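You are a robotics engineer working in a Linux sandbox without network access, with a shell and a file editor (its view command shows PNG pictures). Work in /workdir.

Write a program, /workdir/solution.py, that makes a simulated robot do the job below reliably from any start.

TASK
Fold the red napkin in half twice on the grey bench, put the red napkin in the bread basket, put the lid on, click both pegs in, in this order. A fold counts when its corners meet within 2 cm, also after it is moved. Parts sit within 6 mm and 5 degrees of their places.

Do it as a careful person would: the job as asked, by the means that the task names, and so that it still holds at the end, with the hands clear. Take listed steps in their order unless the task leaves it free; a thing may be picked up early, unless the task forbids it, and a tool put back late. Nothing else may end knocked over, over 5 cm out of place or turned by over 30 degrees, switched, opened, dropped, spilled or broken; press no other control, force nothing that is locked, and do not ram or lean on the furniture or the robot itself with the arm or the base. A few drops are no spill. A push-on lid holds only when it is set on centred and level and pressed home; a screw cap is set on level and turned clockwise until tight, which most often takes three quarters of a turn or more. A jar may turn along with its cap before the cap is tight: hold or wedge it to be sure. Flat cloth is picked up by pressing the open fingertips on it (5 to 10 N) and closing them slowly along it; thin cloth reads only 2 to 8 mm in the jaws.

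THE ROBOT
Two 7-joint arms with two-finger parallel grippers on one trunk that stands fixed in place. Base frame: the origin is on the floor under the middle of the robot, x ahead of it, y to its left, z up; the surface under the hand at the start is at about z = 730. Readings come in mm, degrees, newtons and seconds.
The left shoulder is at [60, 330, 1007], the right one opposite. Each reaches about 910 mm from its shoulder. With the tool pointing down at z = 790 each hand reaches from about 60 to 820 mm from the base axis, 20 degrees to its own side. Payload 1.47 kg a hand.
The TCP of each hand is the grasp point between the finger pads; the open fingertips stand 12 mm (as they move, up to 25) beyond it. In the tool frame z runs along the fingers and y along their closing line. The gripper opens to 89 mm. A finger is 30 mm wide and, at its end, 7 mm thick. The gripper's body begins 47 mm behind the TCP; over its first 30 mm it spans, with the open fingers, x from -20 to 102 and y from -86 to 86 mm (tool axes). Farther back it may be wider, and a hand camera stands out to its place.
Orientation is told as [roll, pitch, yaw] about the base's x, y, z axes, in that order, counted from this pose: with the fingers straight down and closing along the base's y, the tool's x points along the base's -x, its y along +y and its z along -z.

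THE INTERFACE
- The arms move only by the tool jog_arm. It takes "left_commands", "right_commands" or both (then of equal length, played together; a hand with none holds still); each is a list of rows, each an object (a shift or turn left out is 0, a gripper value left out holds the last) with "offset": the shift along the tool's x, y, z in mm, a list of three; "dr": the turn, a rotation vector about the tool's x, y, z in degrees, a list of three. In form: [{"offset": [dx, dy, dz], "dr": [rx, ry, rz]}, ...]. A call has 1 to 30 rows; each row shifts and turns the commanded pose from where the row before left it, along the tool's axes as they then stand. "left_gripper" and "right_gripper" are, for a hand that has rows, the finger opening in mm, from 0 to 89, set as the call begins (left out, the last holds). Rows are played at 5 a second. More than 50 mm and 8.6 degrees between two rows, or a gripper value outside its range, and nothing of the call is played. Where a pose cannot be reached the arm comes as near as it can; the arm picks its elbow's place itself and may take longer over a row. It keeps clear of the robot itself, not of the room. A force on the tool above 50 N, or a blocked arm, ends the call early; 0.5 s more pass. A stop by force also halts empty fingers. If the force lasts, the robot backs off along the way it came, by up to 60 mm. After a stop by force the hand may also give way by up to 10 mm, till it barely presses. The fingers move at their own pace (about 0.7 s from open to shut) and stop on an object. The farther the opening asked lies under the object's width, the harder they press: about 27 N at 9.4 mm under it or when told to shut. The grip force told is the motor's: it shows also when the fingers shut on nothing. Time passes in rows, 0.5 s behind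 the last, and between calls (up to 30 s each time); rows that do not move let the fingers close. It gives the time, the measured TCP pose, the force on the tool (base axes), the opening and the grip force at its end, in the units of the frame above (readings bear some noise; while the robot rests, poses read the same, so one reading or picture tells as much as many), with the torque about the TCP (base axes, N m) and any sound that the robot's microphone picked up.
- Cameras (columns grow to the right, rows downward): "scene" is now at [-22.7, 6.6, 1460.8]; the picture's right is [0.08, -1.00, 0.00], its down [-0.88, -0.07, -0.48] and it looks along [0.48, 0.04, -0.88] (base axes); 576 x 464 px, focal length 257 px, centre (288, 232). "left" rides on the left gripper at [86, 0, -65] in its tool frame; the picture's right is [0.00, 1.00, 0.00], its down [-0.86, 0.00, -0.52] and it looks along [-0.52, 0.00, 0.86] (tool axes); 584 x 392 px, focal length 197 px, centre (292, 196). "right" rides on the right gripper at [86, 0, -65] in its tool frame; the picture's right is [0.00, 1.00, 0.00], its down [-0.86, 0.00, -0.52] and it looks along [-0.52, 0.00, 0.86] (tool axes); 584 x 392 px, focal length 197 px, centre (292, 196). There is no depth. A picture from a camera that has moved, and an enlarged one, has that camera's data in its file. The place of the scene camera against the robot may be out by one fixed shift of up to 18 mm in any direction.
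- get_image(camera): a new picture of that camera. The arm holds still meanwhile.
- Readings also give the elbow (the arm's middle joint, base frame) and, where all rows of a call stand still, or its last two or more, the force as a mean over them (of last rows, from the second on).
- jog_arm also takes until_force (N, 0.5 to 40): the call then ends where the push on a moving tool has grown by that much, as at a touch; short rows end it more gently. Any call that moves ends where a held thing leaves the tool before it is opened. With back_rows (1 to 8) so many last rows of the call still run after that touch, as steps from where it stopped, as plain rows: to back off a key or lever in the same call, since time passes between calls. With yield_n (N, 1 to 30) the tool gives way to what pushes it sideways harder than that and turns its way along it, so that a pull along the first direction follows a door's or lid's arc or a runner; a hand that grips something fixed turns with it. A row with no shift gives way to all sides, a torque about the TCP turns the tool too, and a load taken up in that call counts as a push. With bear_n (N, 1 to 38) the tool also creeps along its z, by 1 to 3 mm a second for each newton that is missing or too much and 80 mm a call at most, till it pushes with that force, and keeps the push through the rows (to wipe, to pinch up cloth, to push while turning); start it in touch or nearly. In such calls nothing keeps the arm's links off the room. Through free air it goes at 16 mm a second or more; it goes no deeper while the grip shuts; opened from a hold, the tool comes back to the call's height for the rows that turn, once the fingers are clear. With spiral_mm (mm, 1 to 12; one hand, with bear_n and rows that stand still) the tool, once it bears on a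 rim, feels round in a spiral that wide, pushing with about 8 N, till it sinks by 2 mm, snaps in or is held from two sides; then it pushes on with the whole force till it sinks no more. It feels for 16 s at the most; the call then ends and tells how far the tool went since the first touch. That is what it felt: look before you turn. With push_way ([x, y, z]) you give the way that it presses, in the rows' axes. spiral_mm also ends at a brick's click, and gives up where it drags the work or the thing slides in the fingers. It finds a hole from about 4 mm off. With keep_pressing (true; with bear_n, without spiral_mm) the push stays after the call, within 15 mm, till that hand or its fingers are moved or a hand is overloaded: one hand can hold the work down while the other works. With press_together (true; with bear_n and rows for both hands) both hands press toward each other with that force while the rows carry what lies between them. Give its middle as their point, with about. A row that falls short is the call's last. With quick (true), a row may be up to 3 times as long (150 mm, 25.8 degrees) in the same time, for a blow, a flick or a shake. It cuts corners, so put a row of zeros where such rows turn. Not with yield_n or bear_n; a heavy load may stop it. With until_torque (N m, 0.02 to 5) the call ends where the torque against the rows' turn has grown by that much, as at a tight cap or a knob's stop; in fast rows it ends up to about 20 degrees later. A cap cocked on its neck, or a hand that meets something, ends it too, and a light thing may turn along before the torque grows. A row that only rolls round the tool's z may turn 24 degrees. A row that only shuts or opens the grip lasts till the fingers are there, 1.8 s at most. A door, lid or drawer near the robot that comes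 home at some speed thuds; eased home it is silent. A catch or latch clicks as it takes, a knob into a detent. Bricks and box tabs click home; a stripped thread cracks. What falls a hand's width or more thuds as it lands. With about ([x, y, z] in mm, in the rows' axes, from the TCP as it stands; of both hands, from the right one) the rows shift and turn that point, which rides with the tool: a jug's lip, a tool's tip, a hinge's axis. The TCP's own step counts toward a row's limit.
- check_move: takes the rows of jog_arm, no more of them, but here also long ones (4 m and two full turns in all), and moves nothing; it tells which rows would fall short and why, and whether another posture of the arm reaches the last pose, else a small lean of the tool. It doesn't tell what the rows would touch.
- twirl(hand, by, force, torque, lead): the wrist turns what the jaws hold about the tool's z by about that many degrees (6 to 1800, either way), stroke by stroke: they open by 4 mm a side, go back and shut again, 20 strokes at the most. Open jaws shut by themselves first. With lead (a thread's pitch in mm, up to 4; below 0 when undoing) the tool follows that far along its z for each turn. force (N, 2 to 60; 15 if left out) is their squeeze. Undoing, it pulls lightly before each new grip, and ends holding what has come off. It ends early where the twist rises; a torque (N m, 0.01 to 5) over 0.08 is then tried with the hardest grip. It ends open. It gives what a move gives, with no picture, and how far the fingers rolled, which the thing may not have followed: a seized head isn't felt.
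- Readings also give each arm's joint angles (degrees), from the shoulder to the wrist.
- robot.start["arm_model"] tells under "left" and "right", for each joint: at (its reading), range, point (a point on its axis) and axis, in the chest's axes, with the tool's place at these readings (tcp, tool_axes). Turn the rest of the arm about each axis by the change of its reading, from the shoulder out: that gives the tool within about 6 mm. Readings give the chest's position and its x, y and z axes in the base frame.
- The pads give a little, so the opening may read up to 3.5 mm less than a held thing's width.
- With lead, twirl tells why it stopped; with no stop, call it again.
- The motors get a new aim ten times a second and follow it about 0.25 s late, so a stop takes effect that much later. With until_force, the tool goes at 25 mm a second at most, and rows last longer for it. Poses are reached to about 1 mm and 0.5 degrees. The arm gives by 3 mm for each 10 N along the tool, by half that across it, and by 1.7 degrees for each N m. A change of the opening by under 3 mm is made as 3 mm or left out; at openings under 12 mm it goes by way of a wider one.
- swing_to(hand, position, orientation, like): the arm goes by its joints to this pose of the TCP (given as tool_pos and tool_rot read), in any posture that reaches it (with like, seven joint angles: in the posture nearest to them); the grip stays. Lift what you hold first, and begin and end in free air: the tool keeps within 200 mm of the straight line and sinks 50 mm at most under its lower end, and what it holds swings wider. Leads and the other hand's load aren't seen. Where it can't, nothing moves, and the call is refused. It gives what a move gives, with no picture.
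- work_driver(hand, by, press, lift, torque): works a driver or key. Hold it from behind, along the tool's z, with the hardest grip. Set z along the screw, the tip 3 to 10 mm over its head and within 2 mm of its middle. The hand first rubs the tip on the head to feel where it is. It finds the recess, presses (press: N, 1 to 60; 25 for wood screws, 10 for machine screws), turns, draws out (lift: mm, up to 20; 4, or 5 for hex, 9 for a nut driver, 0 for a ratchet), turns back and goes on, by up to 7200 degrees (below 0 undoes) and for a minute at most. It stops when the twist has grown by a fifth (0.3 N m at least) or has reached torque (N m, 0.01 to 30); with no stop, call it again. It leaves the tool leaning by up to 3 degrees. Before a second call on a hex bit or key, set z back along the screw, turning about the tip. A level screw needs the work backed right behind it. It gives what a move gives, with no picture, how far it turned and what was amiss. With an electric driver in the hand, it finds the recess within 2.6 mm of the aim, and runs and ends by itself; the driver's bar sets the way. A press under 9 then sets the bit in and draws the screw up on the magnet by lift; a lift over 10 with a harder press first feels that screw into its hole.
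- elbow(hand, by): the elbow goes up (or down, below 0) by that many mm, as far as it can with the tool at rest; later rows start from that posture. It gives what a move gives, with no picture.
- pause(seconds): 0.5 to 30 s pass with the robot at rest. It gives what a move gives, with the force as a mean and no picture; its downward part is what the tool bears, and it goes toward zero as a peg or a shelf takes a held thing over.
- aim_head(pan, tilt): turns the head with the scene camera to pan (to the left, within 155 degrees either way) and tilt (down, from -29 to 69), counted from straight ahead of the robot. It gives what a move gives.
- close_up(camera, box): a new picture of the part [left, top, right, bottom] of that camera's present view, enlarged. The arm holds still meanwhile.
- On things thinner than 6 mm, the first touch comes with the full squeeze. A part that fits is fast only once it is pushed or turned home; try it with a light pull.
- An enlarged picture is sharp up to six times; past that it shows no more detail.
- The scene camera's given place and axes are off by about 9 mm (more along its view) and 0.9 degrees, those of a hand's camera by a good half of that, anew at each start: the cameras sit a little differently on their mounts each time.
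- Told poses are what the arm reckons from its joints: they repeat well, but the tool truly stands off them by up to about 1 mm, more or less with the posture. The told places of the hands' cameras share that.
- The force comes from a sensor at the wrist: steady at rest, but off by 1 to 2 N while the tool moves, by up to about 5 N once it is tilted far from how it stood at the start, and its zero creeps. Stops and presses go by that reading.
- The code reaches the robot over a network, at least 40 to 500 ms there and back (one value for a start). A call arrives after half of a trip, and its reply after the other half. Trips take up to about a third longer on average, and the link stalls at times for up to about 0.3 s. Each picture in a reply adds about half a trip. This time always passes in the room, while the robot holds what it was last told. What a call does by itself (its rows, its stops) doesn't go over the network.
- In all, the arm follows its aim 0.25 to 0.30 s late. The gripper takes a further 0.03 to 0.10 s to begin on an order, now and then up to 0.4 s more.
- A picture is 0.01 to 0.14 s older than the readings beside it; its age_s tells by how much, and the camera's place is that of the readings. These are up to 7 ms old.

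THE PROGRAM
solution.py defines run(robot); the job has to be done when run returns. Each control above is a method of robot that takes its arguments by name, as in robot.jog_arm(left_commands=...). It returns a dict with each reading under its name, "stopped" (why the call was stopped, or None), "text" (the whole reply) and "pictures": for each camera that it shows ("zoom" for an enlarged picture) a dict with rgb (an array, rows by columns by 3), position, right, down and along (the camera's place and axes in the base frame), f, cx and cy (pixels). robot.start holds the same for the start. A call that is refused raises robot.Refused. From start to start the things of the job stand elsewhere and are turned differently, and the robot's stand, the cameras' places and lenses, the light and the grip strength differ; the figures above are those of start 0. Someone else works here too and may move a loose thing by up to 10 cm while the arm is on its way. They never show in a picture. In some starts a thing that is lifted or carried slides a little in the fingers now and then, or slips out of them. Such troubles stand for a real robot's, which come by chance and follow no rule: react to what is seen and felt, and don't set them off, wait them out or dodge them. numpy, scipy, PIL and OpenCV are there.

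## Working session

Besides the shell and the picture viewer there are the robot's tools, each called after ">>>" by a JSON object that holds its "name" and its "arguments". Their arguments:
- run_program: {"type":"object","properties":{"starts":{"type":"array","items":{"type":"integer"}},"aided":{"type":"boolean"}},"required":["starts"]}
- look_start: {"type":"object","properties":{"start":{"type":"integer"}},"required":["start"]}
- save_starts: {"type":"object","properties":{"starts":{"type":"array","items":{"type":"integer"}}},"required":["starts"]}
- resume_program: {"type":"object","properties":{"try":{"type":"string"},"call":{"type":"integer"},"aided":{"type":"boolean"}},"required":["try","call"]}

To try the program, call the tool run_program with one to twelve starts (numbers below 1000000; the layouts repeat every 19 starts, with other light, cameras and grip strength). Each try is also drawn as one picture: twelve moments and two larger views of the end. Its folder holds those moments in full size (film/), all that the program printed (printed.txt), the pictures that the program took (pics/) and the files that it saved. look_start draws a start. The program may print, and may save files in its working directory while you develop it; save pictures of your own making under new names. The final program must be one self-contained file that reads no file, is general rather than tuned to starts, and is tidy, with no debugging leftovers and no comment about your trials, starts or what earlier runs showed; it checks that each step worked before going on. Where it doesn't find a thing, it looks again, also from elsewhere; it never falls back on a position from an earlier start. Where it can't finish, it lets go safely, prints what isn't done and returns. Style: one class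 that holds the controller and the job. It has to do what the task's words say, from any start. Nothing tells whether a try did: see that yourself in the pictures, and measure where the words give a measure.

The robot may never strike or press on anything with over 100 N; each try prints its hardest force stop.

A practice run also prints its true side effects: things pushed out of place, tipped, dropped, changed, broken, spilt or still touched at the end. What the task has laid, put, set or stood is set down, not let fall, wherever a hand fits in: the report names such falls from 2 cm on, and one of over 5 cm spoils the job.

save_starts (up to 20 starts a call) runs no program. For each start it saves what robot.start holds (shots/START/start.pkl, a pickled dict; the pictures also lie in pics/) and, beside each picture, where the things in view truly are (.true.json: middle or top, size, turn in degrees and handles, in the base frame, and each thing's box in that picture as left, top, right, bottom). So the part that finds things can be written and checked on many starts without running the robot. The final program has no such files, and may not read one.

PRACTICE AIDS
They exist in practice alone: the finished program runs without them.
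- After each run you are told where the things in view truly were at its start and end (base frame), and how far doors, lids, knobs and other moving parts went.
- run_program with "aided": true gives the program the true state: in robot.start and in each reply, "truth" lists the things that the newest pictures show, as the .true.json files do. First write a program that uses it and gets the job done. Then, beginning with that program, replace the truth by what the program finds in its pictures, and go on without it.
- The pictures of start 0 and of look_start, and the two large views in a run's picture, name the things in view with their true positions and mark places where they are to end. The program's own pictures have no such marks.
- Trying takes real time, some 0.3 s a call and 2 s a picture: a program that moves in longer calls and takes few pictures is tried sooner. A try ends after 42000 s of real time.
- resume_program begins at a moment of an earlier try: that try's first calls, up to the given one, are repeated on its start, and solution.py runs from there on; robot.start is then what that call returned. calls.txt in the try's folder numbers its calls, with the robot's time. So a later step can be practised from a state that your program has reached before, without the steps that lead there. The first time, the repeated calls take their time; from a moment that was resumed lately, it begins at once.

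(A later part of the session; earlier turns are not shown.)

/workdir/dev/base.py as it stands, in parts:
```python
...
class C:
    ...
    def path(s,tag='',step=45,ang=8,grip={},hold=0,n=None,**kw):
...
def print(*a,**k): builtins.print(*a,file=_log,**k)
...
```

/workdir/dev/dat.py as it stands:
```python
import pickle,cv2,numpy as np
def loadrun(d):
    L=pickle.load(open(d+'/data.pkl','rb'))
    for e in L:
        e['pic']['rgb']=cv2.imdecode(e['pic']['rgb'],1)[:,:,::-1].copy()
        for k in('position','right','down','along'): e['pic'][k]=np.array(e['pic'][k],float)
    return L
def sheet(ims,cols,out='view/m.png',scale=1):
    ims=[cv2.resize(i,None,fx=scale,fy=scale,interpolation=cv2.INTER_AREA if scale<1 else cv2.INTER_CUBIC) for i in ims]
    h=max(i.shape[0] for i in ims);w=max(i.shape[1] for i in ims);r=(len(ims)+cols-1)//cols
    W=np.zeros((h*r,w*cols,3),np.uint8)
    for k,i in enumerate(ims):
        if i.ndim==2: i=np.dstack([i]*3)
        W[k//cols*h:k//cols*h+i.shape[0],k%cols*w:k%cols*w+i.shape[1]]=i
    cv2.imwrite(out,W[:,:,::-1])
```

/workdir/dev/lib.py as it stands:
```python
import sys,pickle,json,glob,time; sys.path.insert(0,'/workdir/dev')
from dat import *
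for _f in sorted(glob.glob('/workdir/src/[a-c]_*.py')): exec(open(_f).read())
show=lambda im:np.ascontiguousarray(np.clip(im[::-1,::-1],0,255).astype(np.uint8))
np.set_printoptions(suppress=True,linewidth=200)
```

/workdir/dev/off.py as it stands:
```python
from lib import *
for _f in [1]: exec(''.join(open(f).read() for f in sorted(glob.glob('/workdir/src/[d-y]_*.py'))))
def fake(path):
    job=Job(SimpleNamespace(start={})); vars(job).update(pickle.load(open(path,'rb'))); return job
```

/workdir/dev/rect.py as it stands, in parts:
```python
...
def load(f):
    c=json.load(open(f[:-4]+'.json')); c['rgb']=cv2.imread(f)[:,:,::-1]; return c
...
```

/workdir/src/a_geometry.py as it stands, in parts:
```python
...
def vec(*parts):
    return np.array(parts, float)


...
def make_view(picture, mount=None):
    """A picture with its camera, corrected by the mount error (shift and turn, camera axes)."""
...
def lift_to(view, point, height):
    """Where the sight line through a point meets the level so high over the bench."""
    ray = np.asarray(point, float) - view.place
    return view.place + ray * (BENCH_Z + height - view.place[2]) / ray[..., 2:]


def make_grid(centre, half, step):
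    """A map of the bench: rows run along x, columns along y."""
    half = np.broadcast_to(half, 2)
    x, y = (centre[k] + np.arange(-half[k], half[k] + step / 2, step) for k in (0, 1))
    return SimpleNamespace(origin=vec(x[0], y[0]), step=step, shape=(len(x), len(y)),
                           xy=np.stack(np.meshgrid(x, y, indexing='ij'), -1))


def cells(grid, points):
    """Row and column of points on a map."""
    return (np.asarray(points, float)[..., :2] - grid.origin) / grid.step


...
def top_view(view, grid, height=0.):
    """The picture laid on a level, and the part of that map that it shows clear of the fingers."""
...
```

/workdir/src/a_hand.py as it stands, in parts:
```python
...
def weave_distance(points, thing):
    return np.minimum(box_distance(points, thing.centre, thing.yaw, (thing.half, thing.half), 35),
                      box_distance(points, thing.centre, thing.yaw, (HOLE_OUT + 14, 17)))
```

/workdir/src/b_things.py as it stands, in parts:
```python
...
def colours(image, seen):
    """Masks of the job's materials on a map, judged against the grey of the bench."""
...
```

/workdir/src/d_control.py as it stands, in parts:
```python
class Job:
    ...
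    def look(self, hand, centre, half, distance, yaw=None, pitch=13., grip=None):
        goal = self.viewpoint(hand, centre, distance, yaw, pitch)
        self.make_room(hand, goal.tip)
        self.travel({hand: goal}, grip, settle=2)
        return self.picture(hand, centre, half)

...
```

```bash
cd /workdir; cat dev/base.py; for f in e11 e20 e19 e16 e7; do echo "#### $f"; cat dev/$f.py; done
```

```text
import numpy as np, time, cv2
from scipy.spatial.transform import Rotation as Rot
R0=np.diag([-1.,1,-1]); UP=np.array([0,0,1.])
TIP=25.
def rotm(rpy): return Rot.from_euler('xyz',rpy,degrees=True).as_matrix()@R0
def rpy_of(R): return Rot.from_matrix(R@R0).as_euler('xyz',degrees=True)
def turn(axis,deg): 
    a=np.array(axis,float); return Rot.from_rotvec(a/np.linalg.norm(a)*np.radians(deg)).as_matrix()
def V(*a): return np.array(a,float)
def unit(v): v=np.array(v,float); return v/np.linalg.norm(v)
class Stop(Exception): pass
class C:
    """poses are given for the closed finger tip"""
    def __init__(s,robot): s.r=robot; s.st=dict(robot.start); s.t0=time.time()
    def sync(s):
        if 'left_tool_pos' not in s.st: s.st.update(s.r.pause(seconds=0.5))
    def pose(s,h):
        R=rotm(s.st[h+'_tool_rot']); return np.array(s.st[h+'_tool_pos'],float)+R[:,2]*TIP,R
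    def log(s,tag,hs,t):
        print(f"[{s.st['time_s']:.1f} real {time.time()-t:.1f}] {tag}",s.st['stopped'] or '')
        for h in hs:
            print('    ',h,s.pose(h)[0].round(1),s.st[h+'_tool_rot'],'F',s.st[h+'_ft_force'],'open',s.st[h+'_opening'],s.st[h+'_finger_force'],'J',np.round(s.st[h+'_joint angles']).astype(int).tolist())
        for l in s.st['text'].split('\n'):
            if not l.startswith(('time_s','left_','right_','chest','head','left joints allow','right joints allow')): print('     >',l) if l!=s.st['stopped'] else None
        if s.st['stopped'] and ('blocked' in s.st['stopped'] or 'limit' in s.st['stopped']): raise Stop(s.st['stopped'])
    def path(s,tag='',step=45,ang=8,grip={},hold=0,n=None,**kw):
        ways={h:kw.pop(h) for h in('left','right') if h in kw}
        ways={h:(w if isinstance(w,list) else [w]) for h,w in ways.items()}
        cur={h:s.pose(h) for h in ways}; rows={h:[] for h in ways}
        for k in range(len(next(iter(ways.values())))):
            tg={}
            for h in ways:
                p,R=ways[h][k]
                tg[h]=(cur[h][0] if p is None else np.array(p,float),cur[h][1] if R is None else R)
            m=n or max(int(max(np.linalg.norm(tg[h][0]-cur[h][0])/step,np.degrees(Rot.from_matrix(cur[h][1].T@tg[h][1]).magnitude())/ang))+1 for h in ways)
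            for h in ways:
                p0,Ra=cur[h]; p,R=tg[h]; rv=Rot.from_matrix(Ra.T@R).as_rotvec()/m; Rc=Ra
                for i in range(m):
                    Rn=Rc@Rot.from_rotvec(rv).as_matrix()
                    rows[h].append(dict(offset=(Rc.T@((p-p0)/m-TIP*(Rn[:,2]-Rc[:,2]))).tolist(),dr=np.degrees(rv).tolist())); Rc=Rn
            cur=tg
        for h in ways: rows[h]+=[dict(offset=[0,0,0])]*hold
        N=len(next(iter(rows.values())));t=time.time()
        for a in range(0,N,30):
            s.st.update(s.r.jog_arm(**{h+'_commands':rows[h][a:a+30] for h in ways},**{h+'_gripper':g for h,g in grip.items()},**kw))
            if s.st['stopped']: break
        s.log(tag,ways,t)
    def still(s,tag,hs,n=3,grip={},**kw):
        t=time.time()
        s.st.update(s.r.jog_arm(**{h+'_commands':[dict(offset=[0,0,0])]*n for h in hs},**{h+'_gripper':g for h,g in grip.items()},**kw)); s.log(tag,hs,t)
    def swing(s,h,p,R,like=None):
        t=time.time();p=np.array(p,float)-R[:,2]*TIP
        kw={} if like is None else dict(like=[float(x) for x in like])
        s.st.update(s.r.swing_to(hand=h,position=p.tolist(),orientation=rpy_of(R).tolist(),**kw)); s.log('swing',[h],t)
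    def zoom(s,p,half):
        if not hasattr(s,'cam'): s.cam=s.r.get_image(camera='scene')['pictures']['scene']
        c=s.cam; d=np.array(p,float)-c['position']; z=d@c['along']
        u=c['cx']+c['f']*(d@c['right'])/z; v=c['cy']+c['f']*(d@c['down'])/z; r=c['f']*half/z
        o=s.r.close_up(camera='scene',box=[int(max(0,u-r*1.24)),int(max(0,v-r)),int(min(575,u+r*1.24)),int(min(463,v+r))])
        s.truth=o.get('truth')
        nk=s.nap()
        if nk: print('   NAP',nk.get('own_corners'),nk.get('lies_open'),nk.get('top_z'))
        return o['pictures']['zoom']
    def nap(s):
        for t in s.truth or []:
            if t['name']=='red napkin': return t
LR=['left','right']
import os,builtins
_log=open('log.txt','a',buffering=1)
def print(*a,**k): builtins.print(*a,file=_log,**k)
def variant(): return int(os.getcwd().split('start')[-1].split('_')[0])//19
def home(c):
    c.swing('left',[380,300,1000],rotm([0,0,180]),like=[5,-10,0,120,0,70,0])
    c.swing('right',[380,-300,1000],rotm([0,0,180]),like=[5,-10,0,120,0,70,0])
def yaw_of(e): return np.degrees(np.arctan2(e[1],e[0]))
def flat(v): return V(v[0],v[1],0)
def corners(c,at=(470,20,730),half=200):
    c.zoom(at,half); return [V(p[0],p[1],730) for p in c.nap()['own_corners']]
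def pinch(c,tg,op,slow=True):
    c.path('above',**{h:[(p+UP*70,R),(p+UP*5,R)] for h,(p,R) in tg.items()},grip={h:op for h in tg})
    if slow: c.still('close',list(tg),3,grip={h:0 for h in tg},bear_n=7)
    else:
        c.path('press',**{h:(p-UP*1.0,R) for h,(p,R) in tg.items()})
        c.still('close',list(tg),1,grip={h:0 for h in tg})

def run(robot):
    try: main(robot)
    except Exception as e:
        import traceback; print(traceback.format_exc()); builtins.print('ERR',str(e)[:80])
def need(c,hs):
    for h in hs:
        if c.st[h+'_opening']<0.7: raise Stop('empty '+h)
def runno(): return int(os.getcwd().split('/')[-1].split('_')[0])
def pinch(c,tg,op,f=8,lift=25):
    hs=list(tg)
    c.path('above',**{h:[(p+UP*70,R),(p+UP*(4-max(0,op-40)**2/200),R)] for h,(p,R) in tg.items()},grip={h:op for h in tg})
    c.still('touch',hs,3,bear_n=f); print('      torque',[c.st[h+'_torque'] for h in hs])
    c.still('close',hs,1,grip={h:0 for h in tg},bear_n=f)
    if min(c.st[h+'_finger_force'] for h in hs)<15: c.still('more',hs,3)
    c.path('up',**{h:(p+UP*lift,R) for h,(p,R) in tg.items()},step=12)
    need(c,hs)
def tipdrop(op): return 55*(1-np.sqrt(1-((op/2-8.5)/55)**2))
def pinch(c,tg,op,f=8,lift=25,steps=None,pre=80):
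    hs=list(tg)
    c.path('above',**{h:[(p+UP*pre,R),(p+UP*(4-tipdrop(op)),R)] for h,(p,R) in tg.items()},grip={h:op for h in tg})
    c.still('touch',hs,2,bear_n=f)
    for g in (steps or []): c.still('close',hs,1,grip={h:g for h in tg},bear_n=f)
    c.still('close',hs,1,grip={h:0 for h in tg},bear_n=f)
    if lift: c.path('up',**{h:(p+UP*lift,R) for h,(p,R) in tg.items()},step=12)
    return [c.st[h+'_opening'] for h in hs]
def hand_R(h,e):
    return rotm([0,0,yaw_of(e)])
def P3(c): return np.array(c.nap()['own_corners'])
def report(c,tag,at=(470,0,730),half=200):
    P=corners(c,at,half); Q=P3(c); d=lambda a,b:int(np.linalg.norm(Q[a]-Q[b]))
    print('RES',tag,'sides',d(0,1),d(1,2),d(2,3),d(3,0),'diag',d(0,2),d(1,3),'z',(Q[:,2]-730).astype(int).tolist(),'open',c.nap()['lies_open'],'top',c.nap()['top_z']-730)
    return P
def stretch(c,pl,pr,dl,dr,f=4,Rl=None,Rr=None):
    Rl=rotm([0,0,270]) if Rl is None else Rl; Rr=rotm([0,0,90]) if Rr is None else Rr
    c.path('over',left=[(pl+UP*45,Rl),(pl+UP*5,Rl)],right=[(pr+UP*45,Rr),(pr+UP*5,Rr)],grip=dict(left=0,right=0))
    c.still('touch',LR,3,bear_n=f)
    c.path('pull',left=(c.pose('left')[0]+dl,None),right=(c.pose('right')[0]+dr,None),step=10,bear_n=f)
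    c.path('up',**{h:(c.pose(h)[0]+UP*45,None) for h in LR})
def away(c,x=450):
    c.path('away',left=(V(x,290,900),rotm([0,0,270])),right=(V(x,-290,900),rotm([0,0,90])))
def cs(c,tag,at=(470,0,730),half=215):
    c.zoom(at,half); Q=P3(c); d=lambda a,b:int(np.linalg.norm(Q[a]-Q[b]))
    print('RES',tag,(Q-[0,0,730]).astype(int).tolist(),'sides',d(0,1),d(1,2),d(2,3),d(3,0),'diag',d(0,2),d(1,3),'open',c.nap()['lies_open'],'top',c.nap()['top_z']-730); Q[:,2]=730; return Q
def unpinch(c,hs,ops=(20,45,65,85),f=5,d=None):
    for k,g in enumerate(ops):
        prev=c.st[hs[0]+'_opening']; dz=tipdrop(max(g,17))-tipdrop(max(prev,17))
        sh=V(0,0,0) if d is None else d*(g-prev)/2
        if k==0: c.path('un',**{h:(c.pose(h)[0]+sh,None) for h in hs},n=1,grip={h:g for h in hs})
        else:
            c.still('bear',hs,2,bear_n=f)
            c.path('un',**{h:(c.pose(h)[0]+sh-UP*(dz+1.5),None) for h in hs},n=1,grip={h:g for h in hs})
        print('RES un',g,[(c.pose(h)[0].round(1),c.st[h+'_ft_force']) for h in hs])
#### e11
def main(robot):
    c=C(robot); c.sync(); print(time.ctime())
    Rl=rotm([0,0,270]); Rr=rotm([0,0,90])
    tg=dict(left=(V(463,146,730),Rl),right=(V(455,-150,730),Rr))
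    print('RES',pinch(c,tg,70,lift=0))
    def both(way): return {h:[(p+V(x,0,z),R) for x,z in way] for h,(p,R) in tg.items()}
    c.path('lift',**both([(0,60),(-40,175)]),step=25,hold=2)
    cs(c,'hang1',(440,0,820))
    c.path('lay',**both([(-35,155),(25,130),(125,35),(150,14)]),step=25)
    c.still('open',LR,1,grip=dict(left=44,right=44))
    c.path('off',**both([(170,25),(175,80)])); away(c)
    P=cs(c,'fold1',(520,0,730),180)
    h='right'
    a=(P[0]+P[3])/2; b=(P[1]+P[2])/2; e=unit(b-a); n=np.cross(UP,e); p=(a+b)/2+n*80
    R=rotm([0,0,yaw_of(-n)])
    c.path('turn',right=(V(480,-150,900),R))
    print('RES',pinch(c,{h:(p,R)},85,f=10,lift=0))
    way=lambda w:[(p+e*s+UP*z,R) for s,z in w]
    c.path('lift',right=way([(0,60),(-70,180)]),step=25,hold=2); cs(c,'hang2',(550,50,820),150)
    c.path('lay',right=way([(-65,160),(-5,135),(95,35),(120,14)]),step=25)
    c.still('open',[h],1,grip={h:44})
    c.path('off',right=way([(120,80)])+[(V(480,-280,920),R)])
    cs(c,'fold2',(540,-40,730),130)
    print(time.ctime())
#### e20
def main(robot):
    c=C(robot); c.sync(); print(time.ctime())
    h='right'; R=rotm([0,0,90]); op=85
    p=V(336,-66,730)
    c.path('above',right=[(p+UP*70,R),(p+UP*2,R)],grip={h:op})
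    c.still('touch',[h],4,bear_n=12)
    c.still('close',[h],1,grip={h:0},bear_n=12); print('RES',c.pose(h)[0],c.st['right_opening'],c.st['right_finger_force'])
    cs(c,'pinched',(300,-86,730),130)
    c.path('lift',right=[(p+V(-10,0,60),R),(p+V(-10,0,140),R)],step=25,hold=2); cs(c,'hang',(320,-86,830),130)
    B=V(450,-345,734)
    R=rotm([0,0,125]);d=V(np.cos(np.radians(35)),np.sin(np.radians(35)),0); n=np.cross(UP,d)
    way=lambda w:[(B+n*20+d*s+UP*z,R) for s,z in w]
    c.path('over',right=way([(-65,140),(-65,75)]),hold=1)
    c.path('in',right=way([(-10,50),(45,36)]),step=20); cs(c,'drag',B+UP*20,130)
    c.path('in',right=way([(38,22),(18,6)]),step=15); cs(c,'in',B+UP*20,130)
    unpinch(c,[h]); robot.close_up(camera='right',box=[172,130,412,290])
    c.path('off',right=way([(18,90)])+[(V(300,-450,950),R)]); cs(c,'end',B+UP*20,130)
    print(time.ctime())
#### e19
def main(robot):
    c=C(robot); c.sync(); print(time.ctime())
    h='right'; R=rotm([0,0,90]); op=80
    p=V(408-14-op/2,-70,730)
    c.path('above',right=[(p+UP*70,R),(p+UP*2,R)],grip={h:op})
    c.still('touch',[h],4,bear_n=12);robot.close_up(camera='right',box=[172,130,412,290])
    c.still('close',[h],1,grip={h:0},bear_n=12); robot.close_up(camera='right',box=[172,130,412,290]); print('RES',c.pose(h)[0],c.st['right_opening'],c.st['right_finger_force'])
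    cs(c,'pinched',(300,-86,730),130)
    c.path('lift',right=[(p+V(-30,0,60),R),(p+V(-40,0,160),R)],step=25,hold=2); cs(c,'hang',(320,-86,830),130)
    B=V(450,-345,730); R=rotm([0,0,35]); d=V(np.cos(np.radians(-55)),np.sin(np.radians(-55)),0); n=np.cross(UP,d)
    R=rotm([0,0,125]);d=V(np.cos(np.radians(35)),np.sin(np.radians(35)),0); n=np.cross(UP,d)
    way=lambda w:[(B+n*16+d*s+UP*z,R) for s,z in w]
    c.path('over',right=way([(-170,160),(-170,100)]),hold=1)
    c.path('in',right=way([(-120,75),(-80,70)]),step=25); cs(c,'rim',B-d*60+UP*50,150)
    c.path('in',right=way([(-35,45),(10,16),(10,10)]),step=20); cs(c,'in',B+UP*20,150)
    c.still('open',[h],1,grip={h:85}); robot.close_up(camera='right',box=[172,130,412,290])
    c.path('off',right=way([(10,90)])+[(V(300,-450,950),R)]); cs(c,'end',B+UP*20,150)
    print(time.ctime())
#### e16
def main(robot):
    c=C(robot); c.sync(); print(time.ctime())
    h='right'; R=rotm([0,0,90]); op=60
    p=V(408+8-op/2,-86,730)
    c.path('above',right=[(p+UP*70,R),(p+UP*12,R)],grip={h:op})
    c.still('touch',[h],3,bear_n=8); robot.close_up(camera='right',box=[192,130,392,280])
    c.still('close',[h],1,grip={h:0},bear_n=8); robot.close_up(camera='right',box=[192,130,392,280]); print('RES',c.pose(h)[0],c.st['right_opening'],c.st['right_finger_force'])
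    c.path('lift',right=[(p+V(-20,0,50),R),(p+V(-100,0,200),R)],step=25,hold=2); cs(c,'hang',(290,-86,830),130)
    B=V(450,-345,730); d=V(np.cos(np.radians(-55)),np.sin(np.radians(-55)),0); R=rotm([0,0,35])
    R=rotm([0,0,125]); d=V(np.cos(np.radians(215)),np.sin(np.radians(215)),0)
    way=lambda w:[(B+d*s+UP*z,R) for s,z in w]
    c.path('over',right=way([(-170,230),(-170,170)]),hold=1); cs(c,'before',B-d*150+UP*80,150)
    c.path('in',right=way([(-90,125),(-20,100)]),step=25); cs(c,'rim',B-d*60+UP*50,150)
    c.path('in',right=way([(30,65),(65,22)]),step=25); cs(c,'in',B+UP*20,150)
    c.still('open',[h],1,grip={h:30})
    c.path('off',right=way([(70,90)])+[(V(300,-450,950),R)]); cs(c,'end',B+UP*20,150)
    print(time.ctime())
#### e7
def main(robot):
    c=C(robot); k=variant(); print('variant',k,time.ctime())
    ins=20; L=330; yc=5
    home(c)
    Rl=rotm([0,0,270]); Rr=rotm([0,0,90]); w=L/2-ins-2
    def spot(cn,e1,e2,op): return cn+e1*ins+e2*(op/2+10), rotm([0,0,yaw_of(e1)])
    def both(way): return dict(left=[(V(x,yc+w,730+z),Rl) for x,z in way],right=[(V(x,yc-w,730+z),Rr) for x,z in way])
    def lay(x1,d,op,mode):
        Lh=L-op-10
        x0=x1-d*(Lh+30)
        c.path('lift',**{h:[(c.pose(h)[0]+UP*60,None)]+both([(x0,Lh+30)])[h] for h in LR},hold=2); need(c,LR)
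        if mode==0:
            c.path('lay',**both([(x1-d*20,22),(x1,3)]),step=35)
            c.path('open',**both([(x1+d*(op/2+10),1)]),n=4,grip=dict(left=op,right=op),bear_n=3)
        elif mode==1:
            c.path('lay',**both([(x1-d*20,30),(x1,22)]),step=35)
            c.path('open',**both([(x1+d*(op/2),18)]),n=3,grip=dict(left=op+10,right=op+10))
        else:
            c.path('lay',**both([(x1-d*20,22),(x1,8)]),step=35)
            c.path('open',**both([(x1+d*(op/2),6)]),n=3,grip=dict(left=op+10,right=op+10))
            c.path('sweep',**both([(x1+d*(op/2+45),2)]),n=3,bear_n=2)
        c.path('up',left=[(c.pose('left')[0]+UP*60,None),(V(x1,yc+w+100,900),None)],right=[(c.pose('right')[0]+UP*60,None),(V(x1,yc-w-100,900),None)])
    op=50
    print('RES pinch1',pinch(c,dict(left=spot(V(336,157,730),unit([-.8,-.6,0]),unit([.6,-.8,0]),op),right=spot(V(446,-89,730),unit([-.97,.22,0]),unit([.22,.97,0]),op)),op)); need(c,LR)
    lay(340,-1,op,k%3)
    P=report(c,'pass1')
    for op in [[30,40,50,60][k//3],70]:
        e=unit(P[1]-P[0]); n=np.cross(e,UP)
        o=pinch(c,dict(left=spot(P[0],e,n,op),right=spot(P[1],-e,n,op)),op); print('RES pinch2',op,o)
        if min(o)>0.7: break
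        c.path('back',**{h:(c.pose(h)[0]-UP*18,None) for h in LR}); c.still('open',LR,1,grip=dict(left=60,right=60)); P=corners(c)
    lay(560,1,op,k%3)
    P=report(c,'pass2')
    # fold 1: crease along x
    far=(P[0]+P[1])/2; near=(P[2]+P[3])/2; e=unit(near-far); n=np.cross(e,UP)
    op=[65,80][k%2]
    tg=dict(left=(far+e*20,rotm([0,0,yaw_of(e)])),right=(near-e*20,rotm([0,0,yaw_of(-e)])))
    c.path('pre',right=(V(400,-250,900),rotm([0,0,45])),left=(V(600,200,900),rotm([0,0,200])))
    c.swing('right',V(330,-120,900),tg['right'][1],like=[45,-10,0,140,0,40,-135])
    print('RES pinch3',op,pinch(c,tg,op)); need(c,LR)
    def way(pts): return {h:[(p+n*s+UP*z,R) for s,z in pts] for h,(p,R) in tg.items()}
    c.path('lift',**way([(-30,100),(-75,160)]),step=25,hold=3)
    robot.close_up(camera='right',box=[217,110,367,250]);robot.close_up(camera='left',box=[217,110,367,250])
    c.path('lay',**way([(-50,135),(55,35),(70,14)]),step=25)
    c.still('open',LR,1,grip=dict(left=44,right=44))
    c.path('off',left=[(way([(80,70)])['left'][0]),(V(560,260,920),rotm([0,0,270]))],right=[way([(80,70)])['right'][0],(V(400,-260,920),rotm([0,0,-90]))])
    P=report(c,'fold1')
    print(time.ctime())
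    # two layer pinch near the loose edge, closing along x
    m=sum(P)/4; op,f,steps=[(89,8,None),(89,3,None),(89,16,None),(70,8,[58,46,34,22]),(89,8,[75,60,45,30,15]),(89,25,None)][k//2]
    h='right'; p=m+n*22; R=rotm([0,0,yaw_of(n)])
    c.path('pre',right=(V(420,-200,900),rotm([0,0,-180])))
    c.swing('right',V(420,-150,900),R,like=[30,-10,0,130,0,40,120])
    print('RES pinch4',op,f,steps,pinch(c,dict(right=(p,R)),op,f,lift=0,steps=steps))
    robot.close_up(camera='right',box=[192,150,392,290]); report(c,'pinched')
    c.path('up',right=(p+UP*60,R),step=20)
    robot.close_up(camera='right',box=[192,150,392,290]); report(c,'lifted'); print('RES',c.st['right_opening'],P3(c)-P3(c).mean(0).round())
```

```bash
cd /workdir; cat dev/t8.py dev/t7.py dev/s1.py; cat > /tmp/v1.py <<'E'
from lib import *
ims=[]
for s in range(20,32):
    L=loadrun(f'runs/026_start{s}'); e=L[11]
    if s==20: print(e.keys(), e['pic']['position'], e['pic']['f'], [t for t in e['truth'] if 'napkin' in t['name']])
    v=make_view(e['pic']); t=[t for t in e['truth'] if t['name']=='red napkin'][0]
    c=np.mean(t['own_corners'],0); g=make_grid(c,220,1.)
    im,seen=top_view(v,g,5); im=np.clip(im,0,255).astype(np.uint8)
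    for p in t['own_corners']:
        q=cells(g,lift_to(v,p,5)); cv2.circle(im,(int(q[1]),int(q[0])),4,(0,255,255) if p[2]<740 else (0,255,0),1)
    ims.append(show(im))
sheet(ims,4)
E
PYTHONPATH=dev python3 /tmp/v1.py
```

```text
from lib import *
L=pickle.load(open('runs/029_start26/shape.pkl','rb'))
st=pickle.load(open('runs/028_start26/state_d.pkl','rb')); print('wall',st['wall'])
def ray(k,u,v):
    w=L[k][1]; d=w.axes@np.r_[(vec(u,v)/1.5-w.centre)/w.f,1]; return w.place[[0,2]],d[[0,2]]
def meet(a,b):
    t=np.linalg.solve(np.c_[a[1],-b[1]],b[0]-a[0]); return a[0]+t[0]*a[1]
# top front edge
print(meet(ray(2,860,930-588),ray(3,1700-876,722-588)))
print(meet(ray(2,860,905-588),ray(3,1700-876,705-588)))
print(meet(ray(2,860,891-588),ray(3,1700-876,690-588)))
print('wall line',meet(ray(2,780,688-588),ray(3,1600-876,608-588)))
sheet([cv2.resize(L[3][1].rgb[:200,380:],None,fx=4,fy=4,interpolation=cv2.INTER_CUBIC),cv2.resize(L[2][1].rgb[100:300,380:],None,fx=4,fy=4,interpolation=cv2.INTER_CUBIC)],2)
from off import *
job=fake('runs/028_start26/state_d.pkl'); peg=job.pegs[0]
for c,p,o in job.peg_grips(peg):
    if o>60: print('    ',round(c),p.tip.round(),round(p.yaw),p.lean.round(),o,round(overreach('left',p)),round(job.wall_overlap(p,o)),round(hull(p,o)[8:,2].min()),hull(p,o)[np.argmax(hull(p,o)[:,0]-np.select([hull(p,o)[:, 2] < SILL_LOW, hull(p,o)[:, 2] < SILL_HIGH], [-8, -SILL_OUT - 10], 10))].round())
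import pickle
def main(robot):
    c=C(robot); T=robot.start['truth']; out=[]
    def snap(tag,h,box=None):
        o=robot.get_image(camera=h) if box is None else robot.close_up(camera=h,box=box)
        p=dict(o['pictures'][h if box is None else 'zoom']); p['rgb']=cv2.imencode('.png',np.asarray(p['rgb'])[:,:,::-1])[1]
        out.append(dict(tag=tag,hand=h,pic=p,pos=c.st[h+'_tool_pos'],rot=c.st[h+'_tool_rot'],opening=c.st[h+'_opening'],truth=o.get('truth')))
        pickle.dump(out,open('data.pkl','wb'))
    def around(tag,h,p,half):
        R=rotm(c.st[h+'_tool_rot']); d=R.T@(np.array(p,float)-c.st[h+'_tool_pos'])-V(86,0,-65)
        z=d@V(-.516,0,.857); u=292+197*d[1]/z; v=196+197*(d@V(-.857,0,-.516))/z; r=max(33,197*half/z)
        snap(tag,h,[int(max(0,u-r*1.49)),int(max(0,v-r)),int(min(583,u+r*1.49)),int(min(391,v+r))])
    FB=[180,190,404,340]
    for h in LR: snap('fing',h,FB)
    Rl=rotm([0,0,270]); Rr=rotm([0,0,90])
    c.swing('left',[380,330,1080],rotm([0,0,200]),like=[5,-10,0,120,0,70,0])
    c.swing('right',[380,-330,1080],rotm([0,0,160]),like=[5,-10,0,120,0,70,0])
    c.path('v1',left=(V(440,480,1130),Rl),right=(V(440,-450,1130),Rr))
    for h in LR:
        snap('wide',h); snap('wideL',h,[60,0,330,230]); snap('wideR',h,[254,0,524,230]); snap('fing',h,FB)
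    c.path('v2',left=(V(480,130,1130),Rl))
    snap('mid','left'); snap('midZ','left',[130,0,454,217]); snap('fing','left',FB)
    get=lambda n:[t for t in T if t['name']==n and 'centre' in t]
    lid=V(*get('woven basket lid')[0]['centre']); bas=V(*get('bread basket')[0]['centre'])
    c.path('v3',left=(V(lid[0],lid[1]-10,1000),Rl),right=(V(min(bas[0],680),bas[1]+10,1020),Rr))
    around('lid','left',lid,190); around('basket','right',bas,190); snap('fing','right',FB)
    for t in get('red lid peg'):
        p=V(*t['centre']); q=p.copy(); q[2]=860; d=q-V(60,330,860); q-=unit(d)*max(0,np.linalg.norm(d)-660)
        c.path('v4',left=(q+V(0,-20,0),Rl)); around('peg','left',p,50)
    c.path('v5',left=(V(420,300,1000),Rl),right=(V(420,-300,1000),Rr))
    o=robot.get_image(camera='scene'); pickle.dump(dict(T=T,T2=o['truth']),open('truth.pkl','wb'))Traceback (most recent call last):
  File "/tmp/v1.py", line 1, in <module>
    from lib import *
  File "/workdir/dev/lib.py", line 2, in <module>
    from dat import *
  File "/workdir/dev/dat.py", line 1, in <module>
    import pickle,cv2,numpy as np
ModuleNotFoundError: No module named 'cv2'
```

View /workdir/view/m.png

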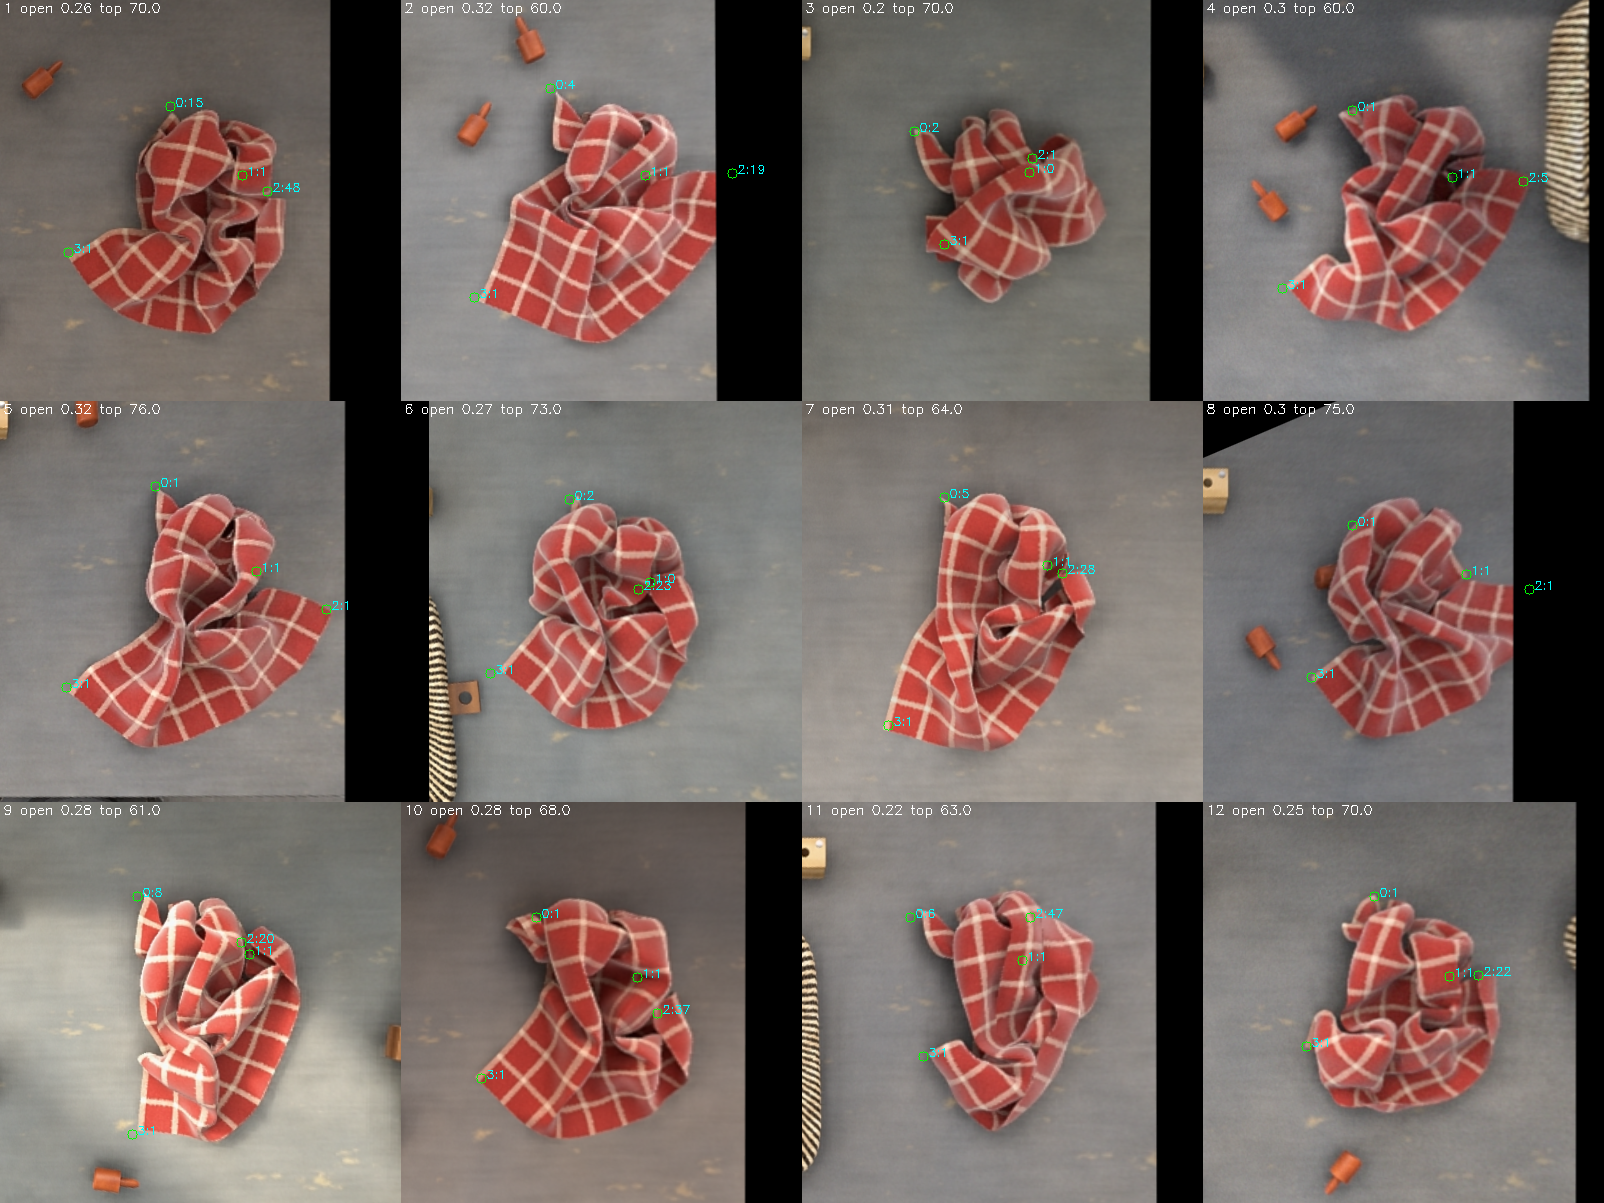

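```bash
cd /workdir; cat lay.py; ls shots; python3 - <<'E'
import json,glob
d=json.load(open(sorted(glob.glob('shots/0/**/*scene*.true.json',recursive=True))[0]))
for t in (d if isinstance(d,list) else d.get('things',d)): print(str(t)[:330])
E
```

```text
import json,numpy as np,cv2
W=np.full((5*240,4*400,3),255,np.uint8)
for s in range(19):
    T=json.load(open(f'shots/{s}/pics/000_scene.true.json'))['things']
    ox,oy=(s%4)*400,(s//4)*240
    f=lambda p:(int(ox+200-p[1]/4),int(oy+262-p[0]/4))
    def rect(c,sz,yaw,col):
        a=np.radians(yaw);u=np.array([np.cos(a),np.sin(a)]);v=np.array([-u[1],u[0]])
        P=[np.array(c[:2])+u*sz[0]/2*i+v*sz[1]/2*j for i,j in((1,1),(1,-1),(-1,-1),(-1,1))]
        cv2.polylines(W,[np.array([f(p) for p in P])],True,col,1,cv2.LINE_AA)
    line=''
    for t in T:
        n=t['name']
        if n=='grey bench': rect(t['top'],t['size'],t['yaw'],(120,120,120)); b=np.array(t['top'][:2]); cv2.circle(W,f(b+[100,230]),8,(0,150,200),1)
    line=f'{s:2d} bench {b}'
    for t in T:
        n=t['name']
        if n=='red napkin': cv2.polylines(W,[np.array([f(p) for p in t['corners']])],True,(0,0,255),1); line+=f" nap {np.array(t['centre'][:2])-b}"
        elif 'centre' in t:
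            rect(t['centre'],t['size'],t['yaw'],(0,120,0) if 'lid'==n[-3:] else (255,0,0) if 'peg' in n else (0,0,0)); line+=f" {n[-3:]} {(np.array(t['centre'][:2])-b).astype(int)} {t['yaw']:.0f}"
    for y in(330,-330): cv2.circle(W,f((60,y)),3,(0,0,0),-1)
    cv2.putText(W,str(s),(ox+5,oy+15),0,.5,(0,0,0)); print(line)
cv2.imwrite('view/lay.png',W)
0
1
10
11
12
13
14
15
16
17
18
19
2
3
4
5
6
7
8
9
{'name': 'red napkin', 'centre': [426.0, 38.0, 750.0], 'corners': [[298.0, 19.0, 738.0], [446.0, -89.0, 735.0], [520.0, 85.0, 731.0], [336.0, 157.0, 731.0]], 'top_z': 790.0, 'own_corners': [[520.0, 85.0, 731.0], [451.0, -18.0, 731.0], [446.0, -89.0, 735.0], [336.0, 157.0, 731.0]], 'lies_open': 0.3, 'box': [252, 194, 331, 261]}
{'name': 'grey bench', 'top': [475.0, 40.0, 730.0], 'size': [1380.0, 580.0], 'yaw': -90.0}
{'name': 'bread basket', 'top': [450.0, -345.0, 734.0], 'size': [220.0, 220.0], 'yaw': -55.0}
{'name': 'bread basket', 'centre': [450.0, -345.0, 757.0], 'size': [244.0, 314.0, 54.0], 'yaw': -55.0, 'tilt': 0, 'foot_top_z': [730.0, 784.0], 'box': [363, 181, 467, 269]}
{'name': 'woven basket lid', 'centre': [383.0, 411.0, 757.0], 'size': [257.0, 318.0, 54.0], 'yaw': -104.0, 'tilt': 0, 'foot_top_z': [730.0, 784.0], 'box': [120, 187, 223, 273]}
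{'name': 'red lid peg', 'centre': [394.0, 187.0, 740.0], 'size': [21.0, 21.0, 46.0], 'yaw': 7.0, 'tilt': 90, 'foot_top_z': [730.0, 751.0], 'box': [241, 220, 248, 234]}
{'name': 'red lid peg', 'centre': [235.0, 171.0, 740.0], 'size': [21.0, 21.0, 46.0], 'yaw': -21.0, 'tilt': 90, 'foot_top_z': [730.0, 751.0], 'box': [236, 267, 247, 283]}
```

View /workdir/view/lay.png

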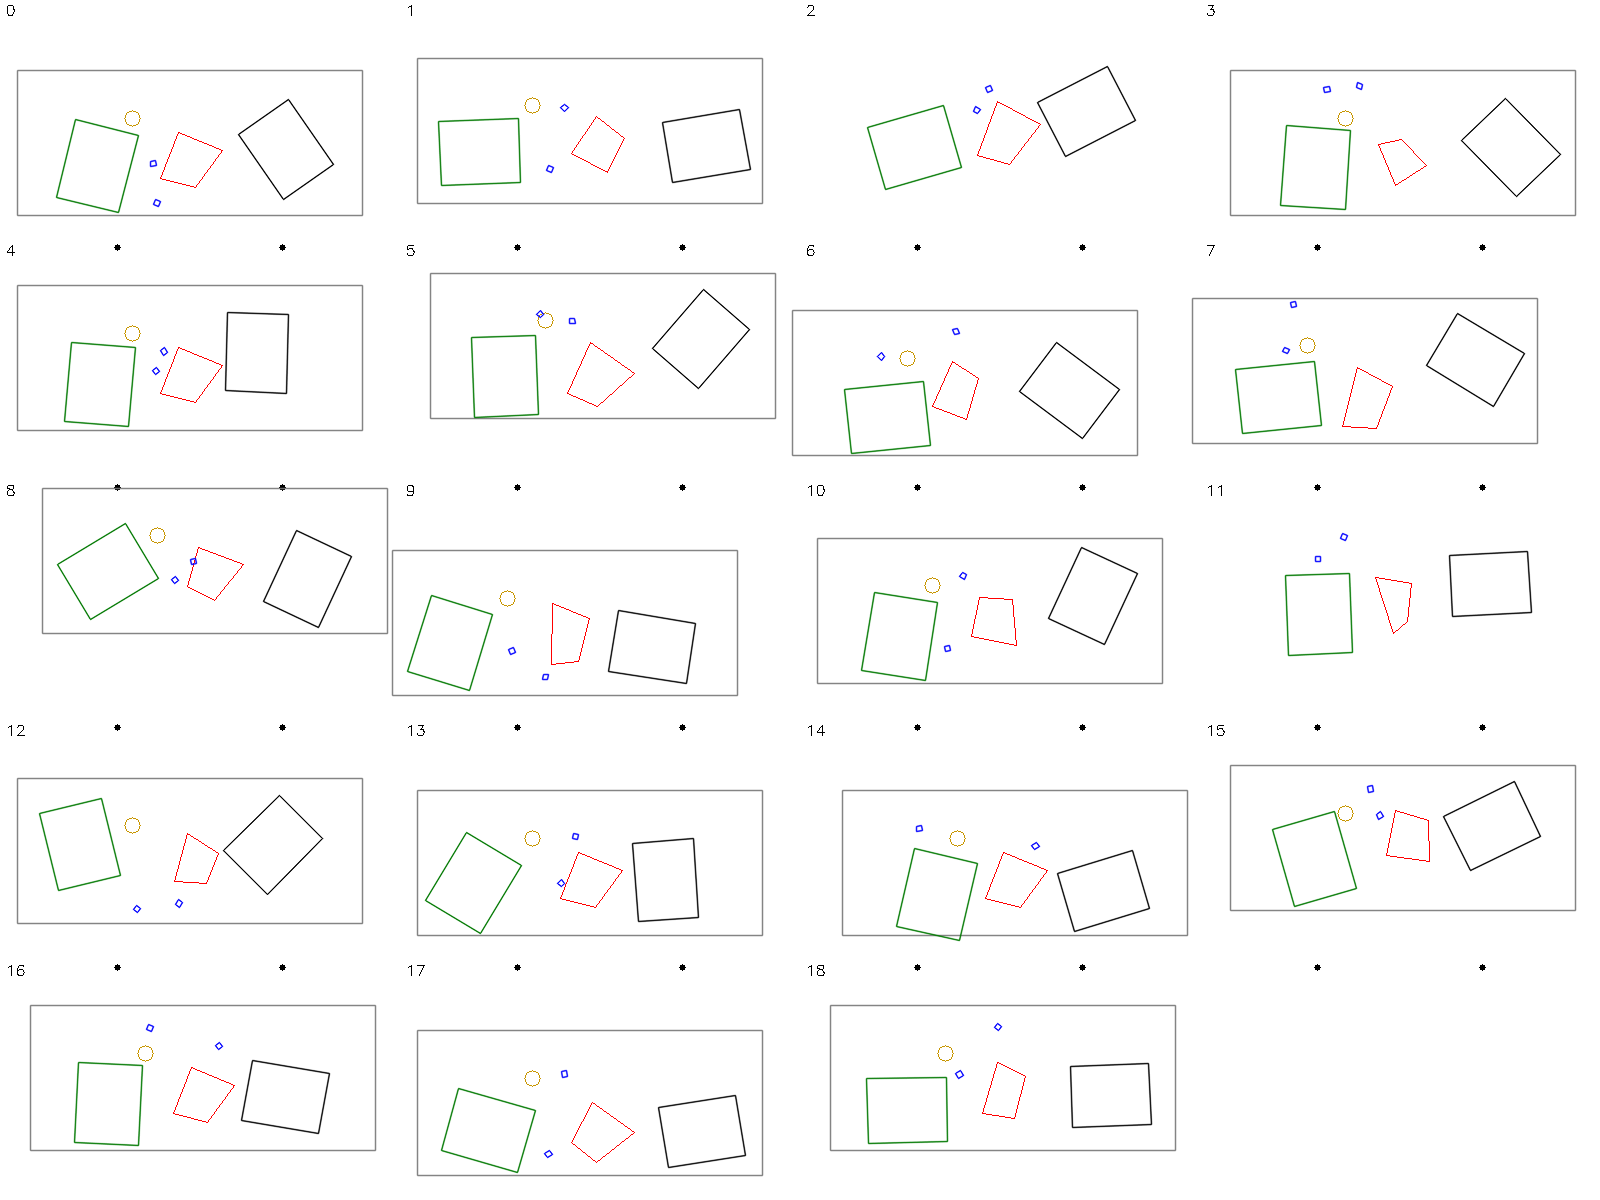

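```bash
cd /workdir; cat > /tmp/v2.py <<'E'
import sys; sys.path.insert(0,'/workdir/dev')
from lib import *
for s in range(19):
    T=json.load(open(f'shots/{s}/pics/000_scene.true.json'))['things']
    g=lambda n:[t for t in T if t['name']==n and 'centre' in t]
    b=[t for t in T if t['name']=='grey bench']; b=np.array(b[0]['top'][:2]) if b else None
    def ext(t,half,sign):
        th=SimpleNamespace(centre=vec(*t['centre']),yaw=t['yaw']+90,half=half); G=make_grid(th.centre,200,2.); P=G.xy[weave_distance(G.xy,th)<0]
        k=np.argmax(sign*P[:,1]); return P[k].astype(int)
    print(s,'bench',b,'basket',g('bread basket')[0]['centre'][:2],'left ext',ext(g('bread basket')[0],123,1),'lid',g('woven basket lid')[0]['centre'][:2],'right ext',ext(g('woven basket lid')[0],129,-1),[ (t['centre'][:2]) for t in g('red lid peg')])
for s in range(20,32):
    f=glob.glob(f'runs/0*_start{s}/state_a.pkl')
    if f: st=pickle.load(open(f[-1],'rb')); print(s,st['wall'],st['rack'])
E
python3 /tmp/v2.py; sed -i '1s/.*/import sys; sys.path.insert(0,"\/workdir\/dev")\nfrom lib import */' /tmp/v1.py; python3 /tmp/v1.py
```

```text
0 bench [475.  40.] basket [450.0, -345.0] left ext [ 462 -189] lid [383.0, 411.0] right ext [445 263] [[394.0, 187.0], [235.0, 171.0]]
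1 bench [525.  40.] basket [464.0, -425.0] left ext [ 446 -267] lid [439.0, 481.0] right ext [429 323] [[617.0, 142.0], [373.0, 201.0]]
2 bench None basket [602.0, -346.0] left ext [ 632 -194] lid [458.0, 342.0] right ext [486 186] [[607.0, 93.0], [692.0, 43.0]]
3 bench [475. -10.] basket [458.0, -444.0] left ext [ 452 -286] lid [377.0, 337.0] right ext [445 203] [[705.0, 162.0], [691.0, 292.0]]
4 bench [575.  40.] basket [597.0, -228.0] left ext [ 513 -102] lid [470.0, 400.0] right ext [546 264] [[524.0, 177.0], [602.0, 145.0]]
5 bench [625. -10.] basket [653.0, -404.0] left ext [ 637 -246] lid [503.0, 380.0] right ext [409 248] [[751.0, 239.0], [724.0, 111.0]]
6 bench [475. 140.] basket [446.0, -278.0] left ext [ 426 -120] lid [339.0, 449.0] right ext [339 291] [[582.0, 475.0], [682.0, 176.0]]
7 bench [525. 140.] basket [569.0, -302.0] left ext [ 529 -148] lid [417.0, 485.0] right ext [417 327] [[606.0, 457.0], [790.0, 425.0]]
8 bench [725. -60.] basket [651.0, -429.0] left ext [ 597 -279] lid [683.0, 369.0] right ext [641 207] [[723.0, 25.0], [647.0, 99.0]]
9 bench [475. 140.] basket [379.0, -209.0] left ext [387 -51] lid [397.0, 599.0] right ext [455 447] [[365.0, 351.0], [260.0, 217.0]]
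10 bench [525.  40.] basket [584.0, -372.0] left ext [ 530 -222] lid [422.0, 401.0] right ext [494 259] [[373.0, 209.0], [665.0, 147.0]]
11 bench None basket [631.0, -361.0] left ext [ 609 -203] lid [511.0, 324.0] right ext [417 192] [[732.0, 328.0], [820.0, 224.0]]
12 bench [525.  40.] basket [549.0, -293.0] left ext [ 541 -135] lid [550.0, 480.0] right ext [474 332] [[314.0, 85.0], [293.0, 251.0]]
13 bench [475.  40.] basket [407.0, -263.0] left ext [ 475 -135] lid [395.0, 505.0] right ext [417 343] [[395.0, 155.0], [582.0, 99.0]]
14 bench [475. -60.] basket [364.0, -414.0] left ext [ 332 -258] lid [349.0, 252.0] right ext [409 106] [[543.0, -142.0], [614.0, 323.0]]
15 bench [575. -10.] basket [623.0, -369.0] left ext [ 657 -217] lid [492.0, 342.0] right ext [420 192] [[666.0, 81.0], [772.0, 119.0]]
16 bench [575. -10.] basket [500.0, -342.0] left ext [ 512 -184] lid [472.0, 366.0] right ext [526 234] [[775.0, 201.0], [703.0, -77.0]]
17 bench [475.  40.] basket [362.0, -408.0] left ext [ 344 -250] lid [366.0, 447.0] right ext [334 291] [[592.0, 142.0], [273.0, 206.0]]
18 bench [575. -10.] basket [506.0, -443.0] left ext [ 484 -285] lid [447.0, 371.0] right ext [433 213] [[590.0, 162.0], [780.0, 7.0]]
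20 823.0 namespace(centre=array([602., 283., 730.]), yaw=90.0)
26 823.0 namespace(centre=array([603., 386., 730.]), yaw=90.0)
dict_keys(['tag', 'hand', 'pic', 'pos', 'rot', 'opening', 'truth']) [ 480.4  215.7 1219.3] 354.4 [{'name': 'red napkin', 'centre': [487.0, -15.0, 752.0], 'corners': [[360.0, -29.0, 744.0], [494.0, -99.0, 744.0], [581.0, 15.0, 745.0], [433.0, 114.0, 731.0]], 'top_z': 800.0, 'own_corners': [[581.0, 15.0, 745.0], [512.0, -66.0, 731.0], [494.0, -62.0, 778.0], [433.0, 114.0, 731.0]], 'lies_open': 0.26}]
```

```bash
cd /workdir; cat > /tmp/v3.py <<'E'
import sys; sys.path.insert(0,'/workdir/dev')
from lib import *
ims=[]
for s in (20,23,26,28,29,24):
    L=loadrun(f'runs/026_start{s}'); e=L[11]
    v=make_view(e['pic']); t=[t for t in e['truth'] if t['name']=='red napkin'][0]
    c=np.array(t['own_corners'][3])+[10,-45,0]; g=make_grid(c,90,.7)
    im,seen=top_view(v,g,2); look=colours(im,seen)
    ims+= [show(im), show(cv2.applyColorMap(np.clip(look.strength*600+40,0,255).astype(np.uint8),cv2.COLORMAP_TURBO)[:,:,::-1]), show(im[...,1]*1.2)]
sheet(ims,6)
E
python3 /tmp/v3.py
```

```text
(no output)
```

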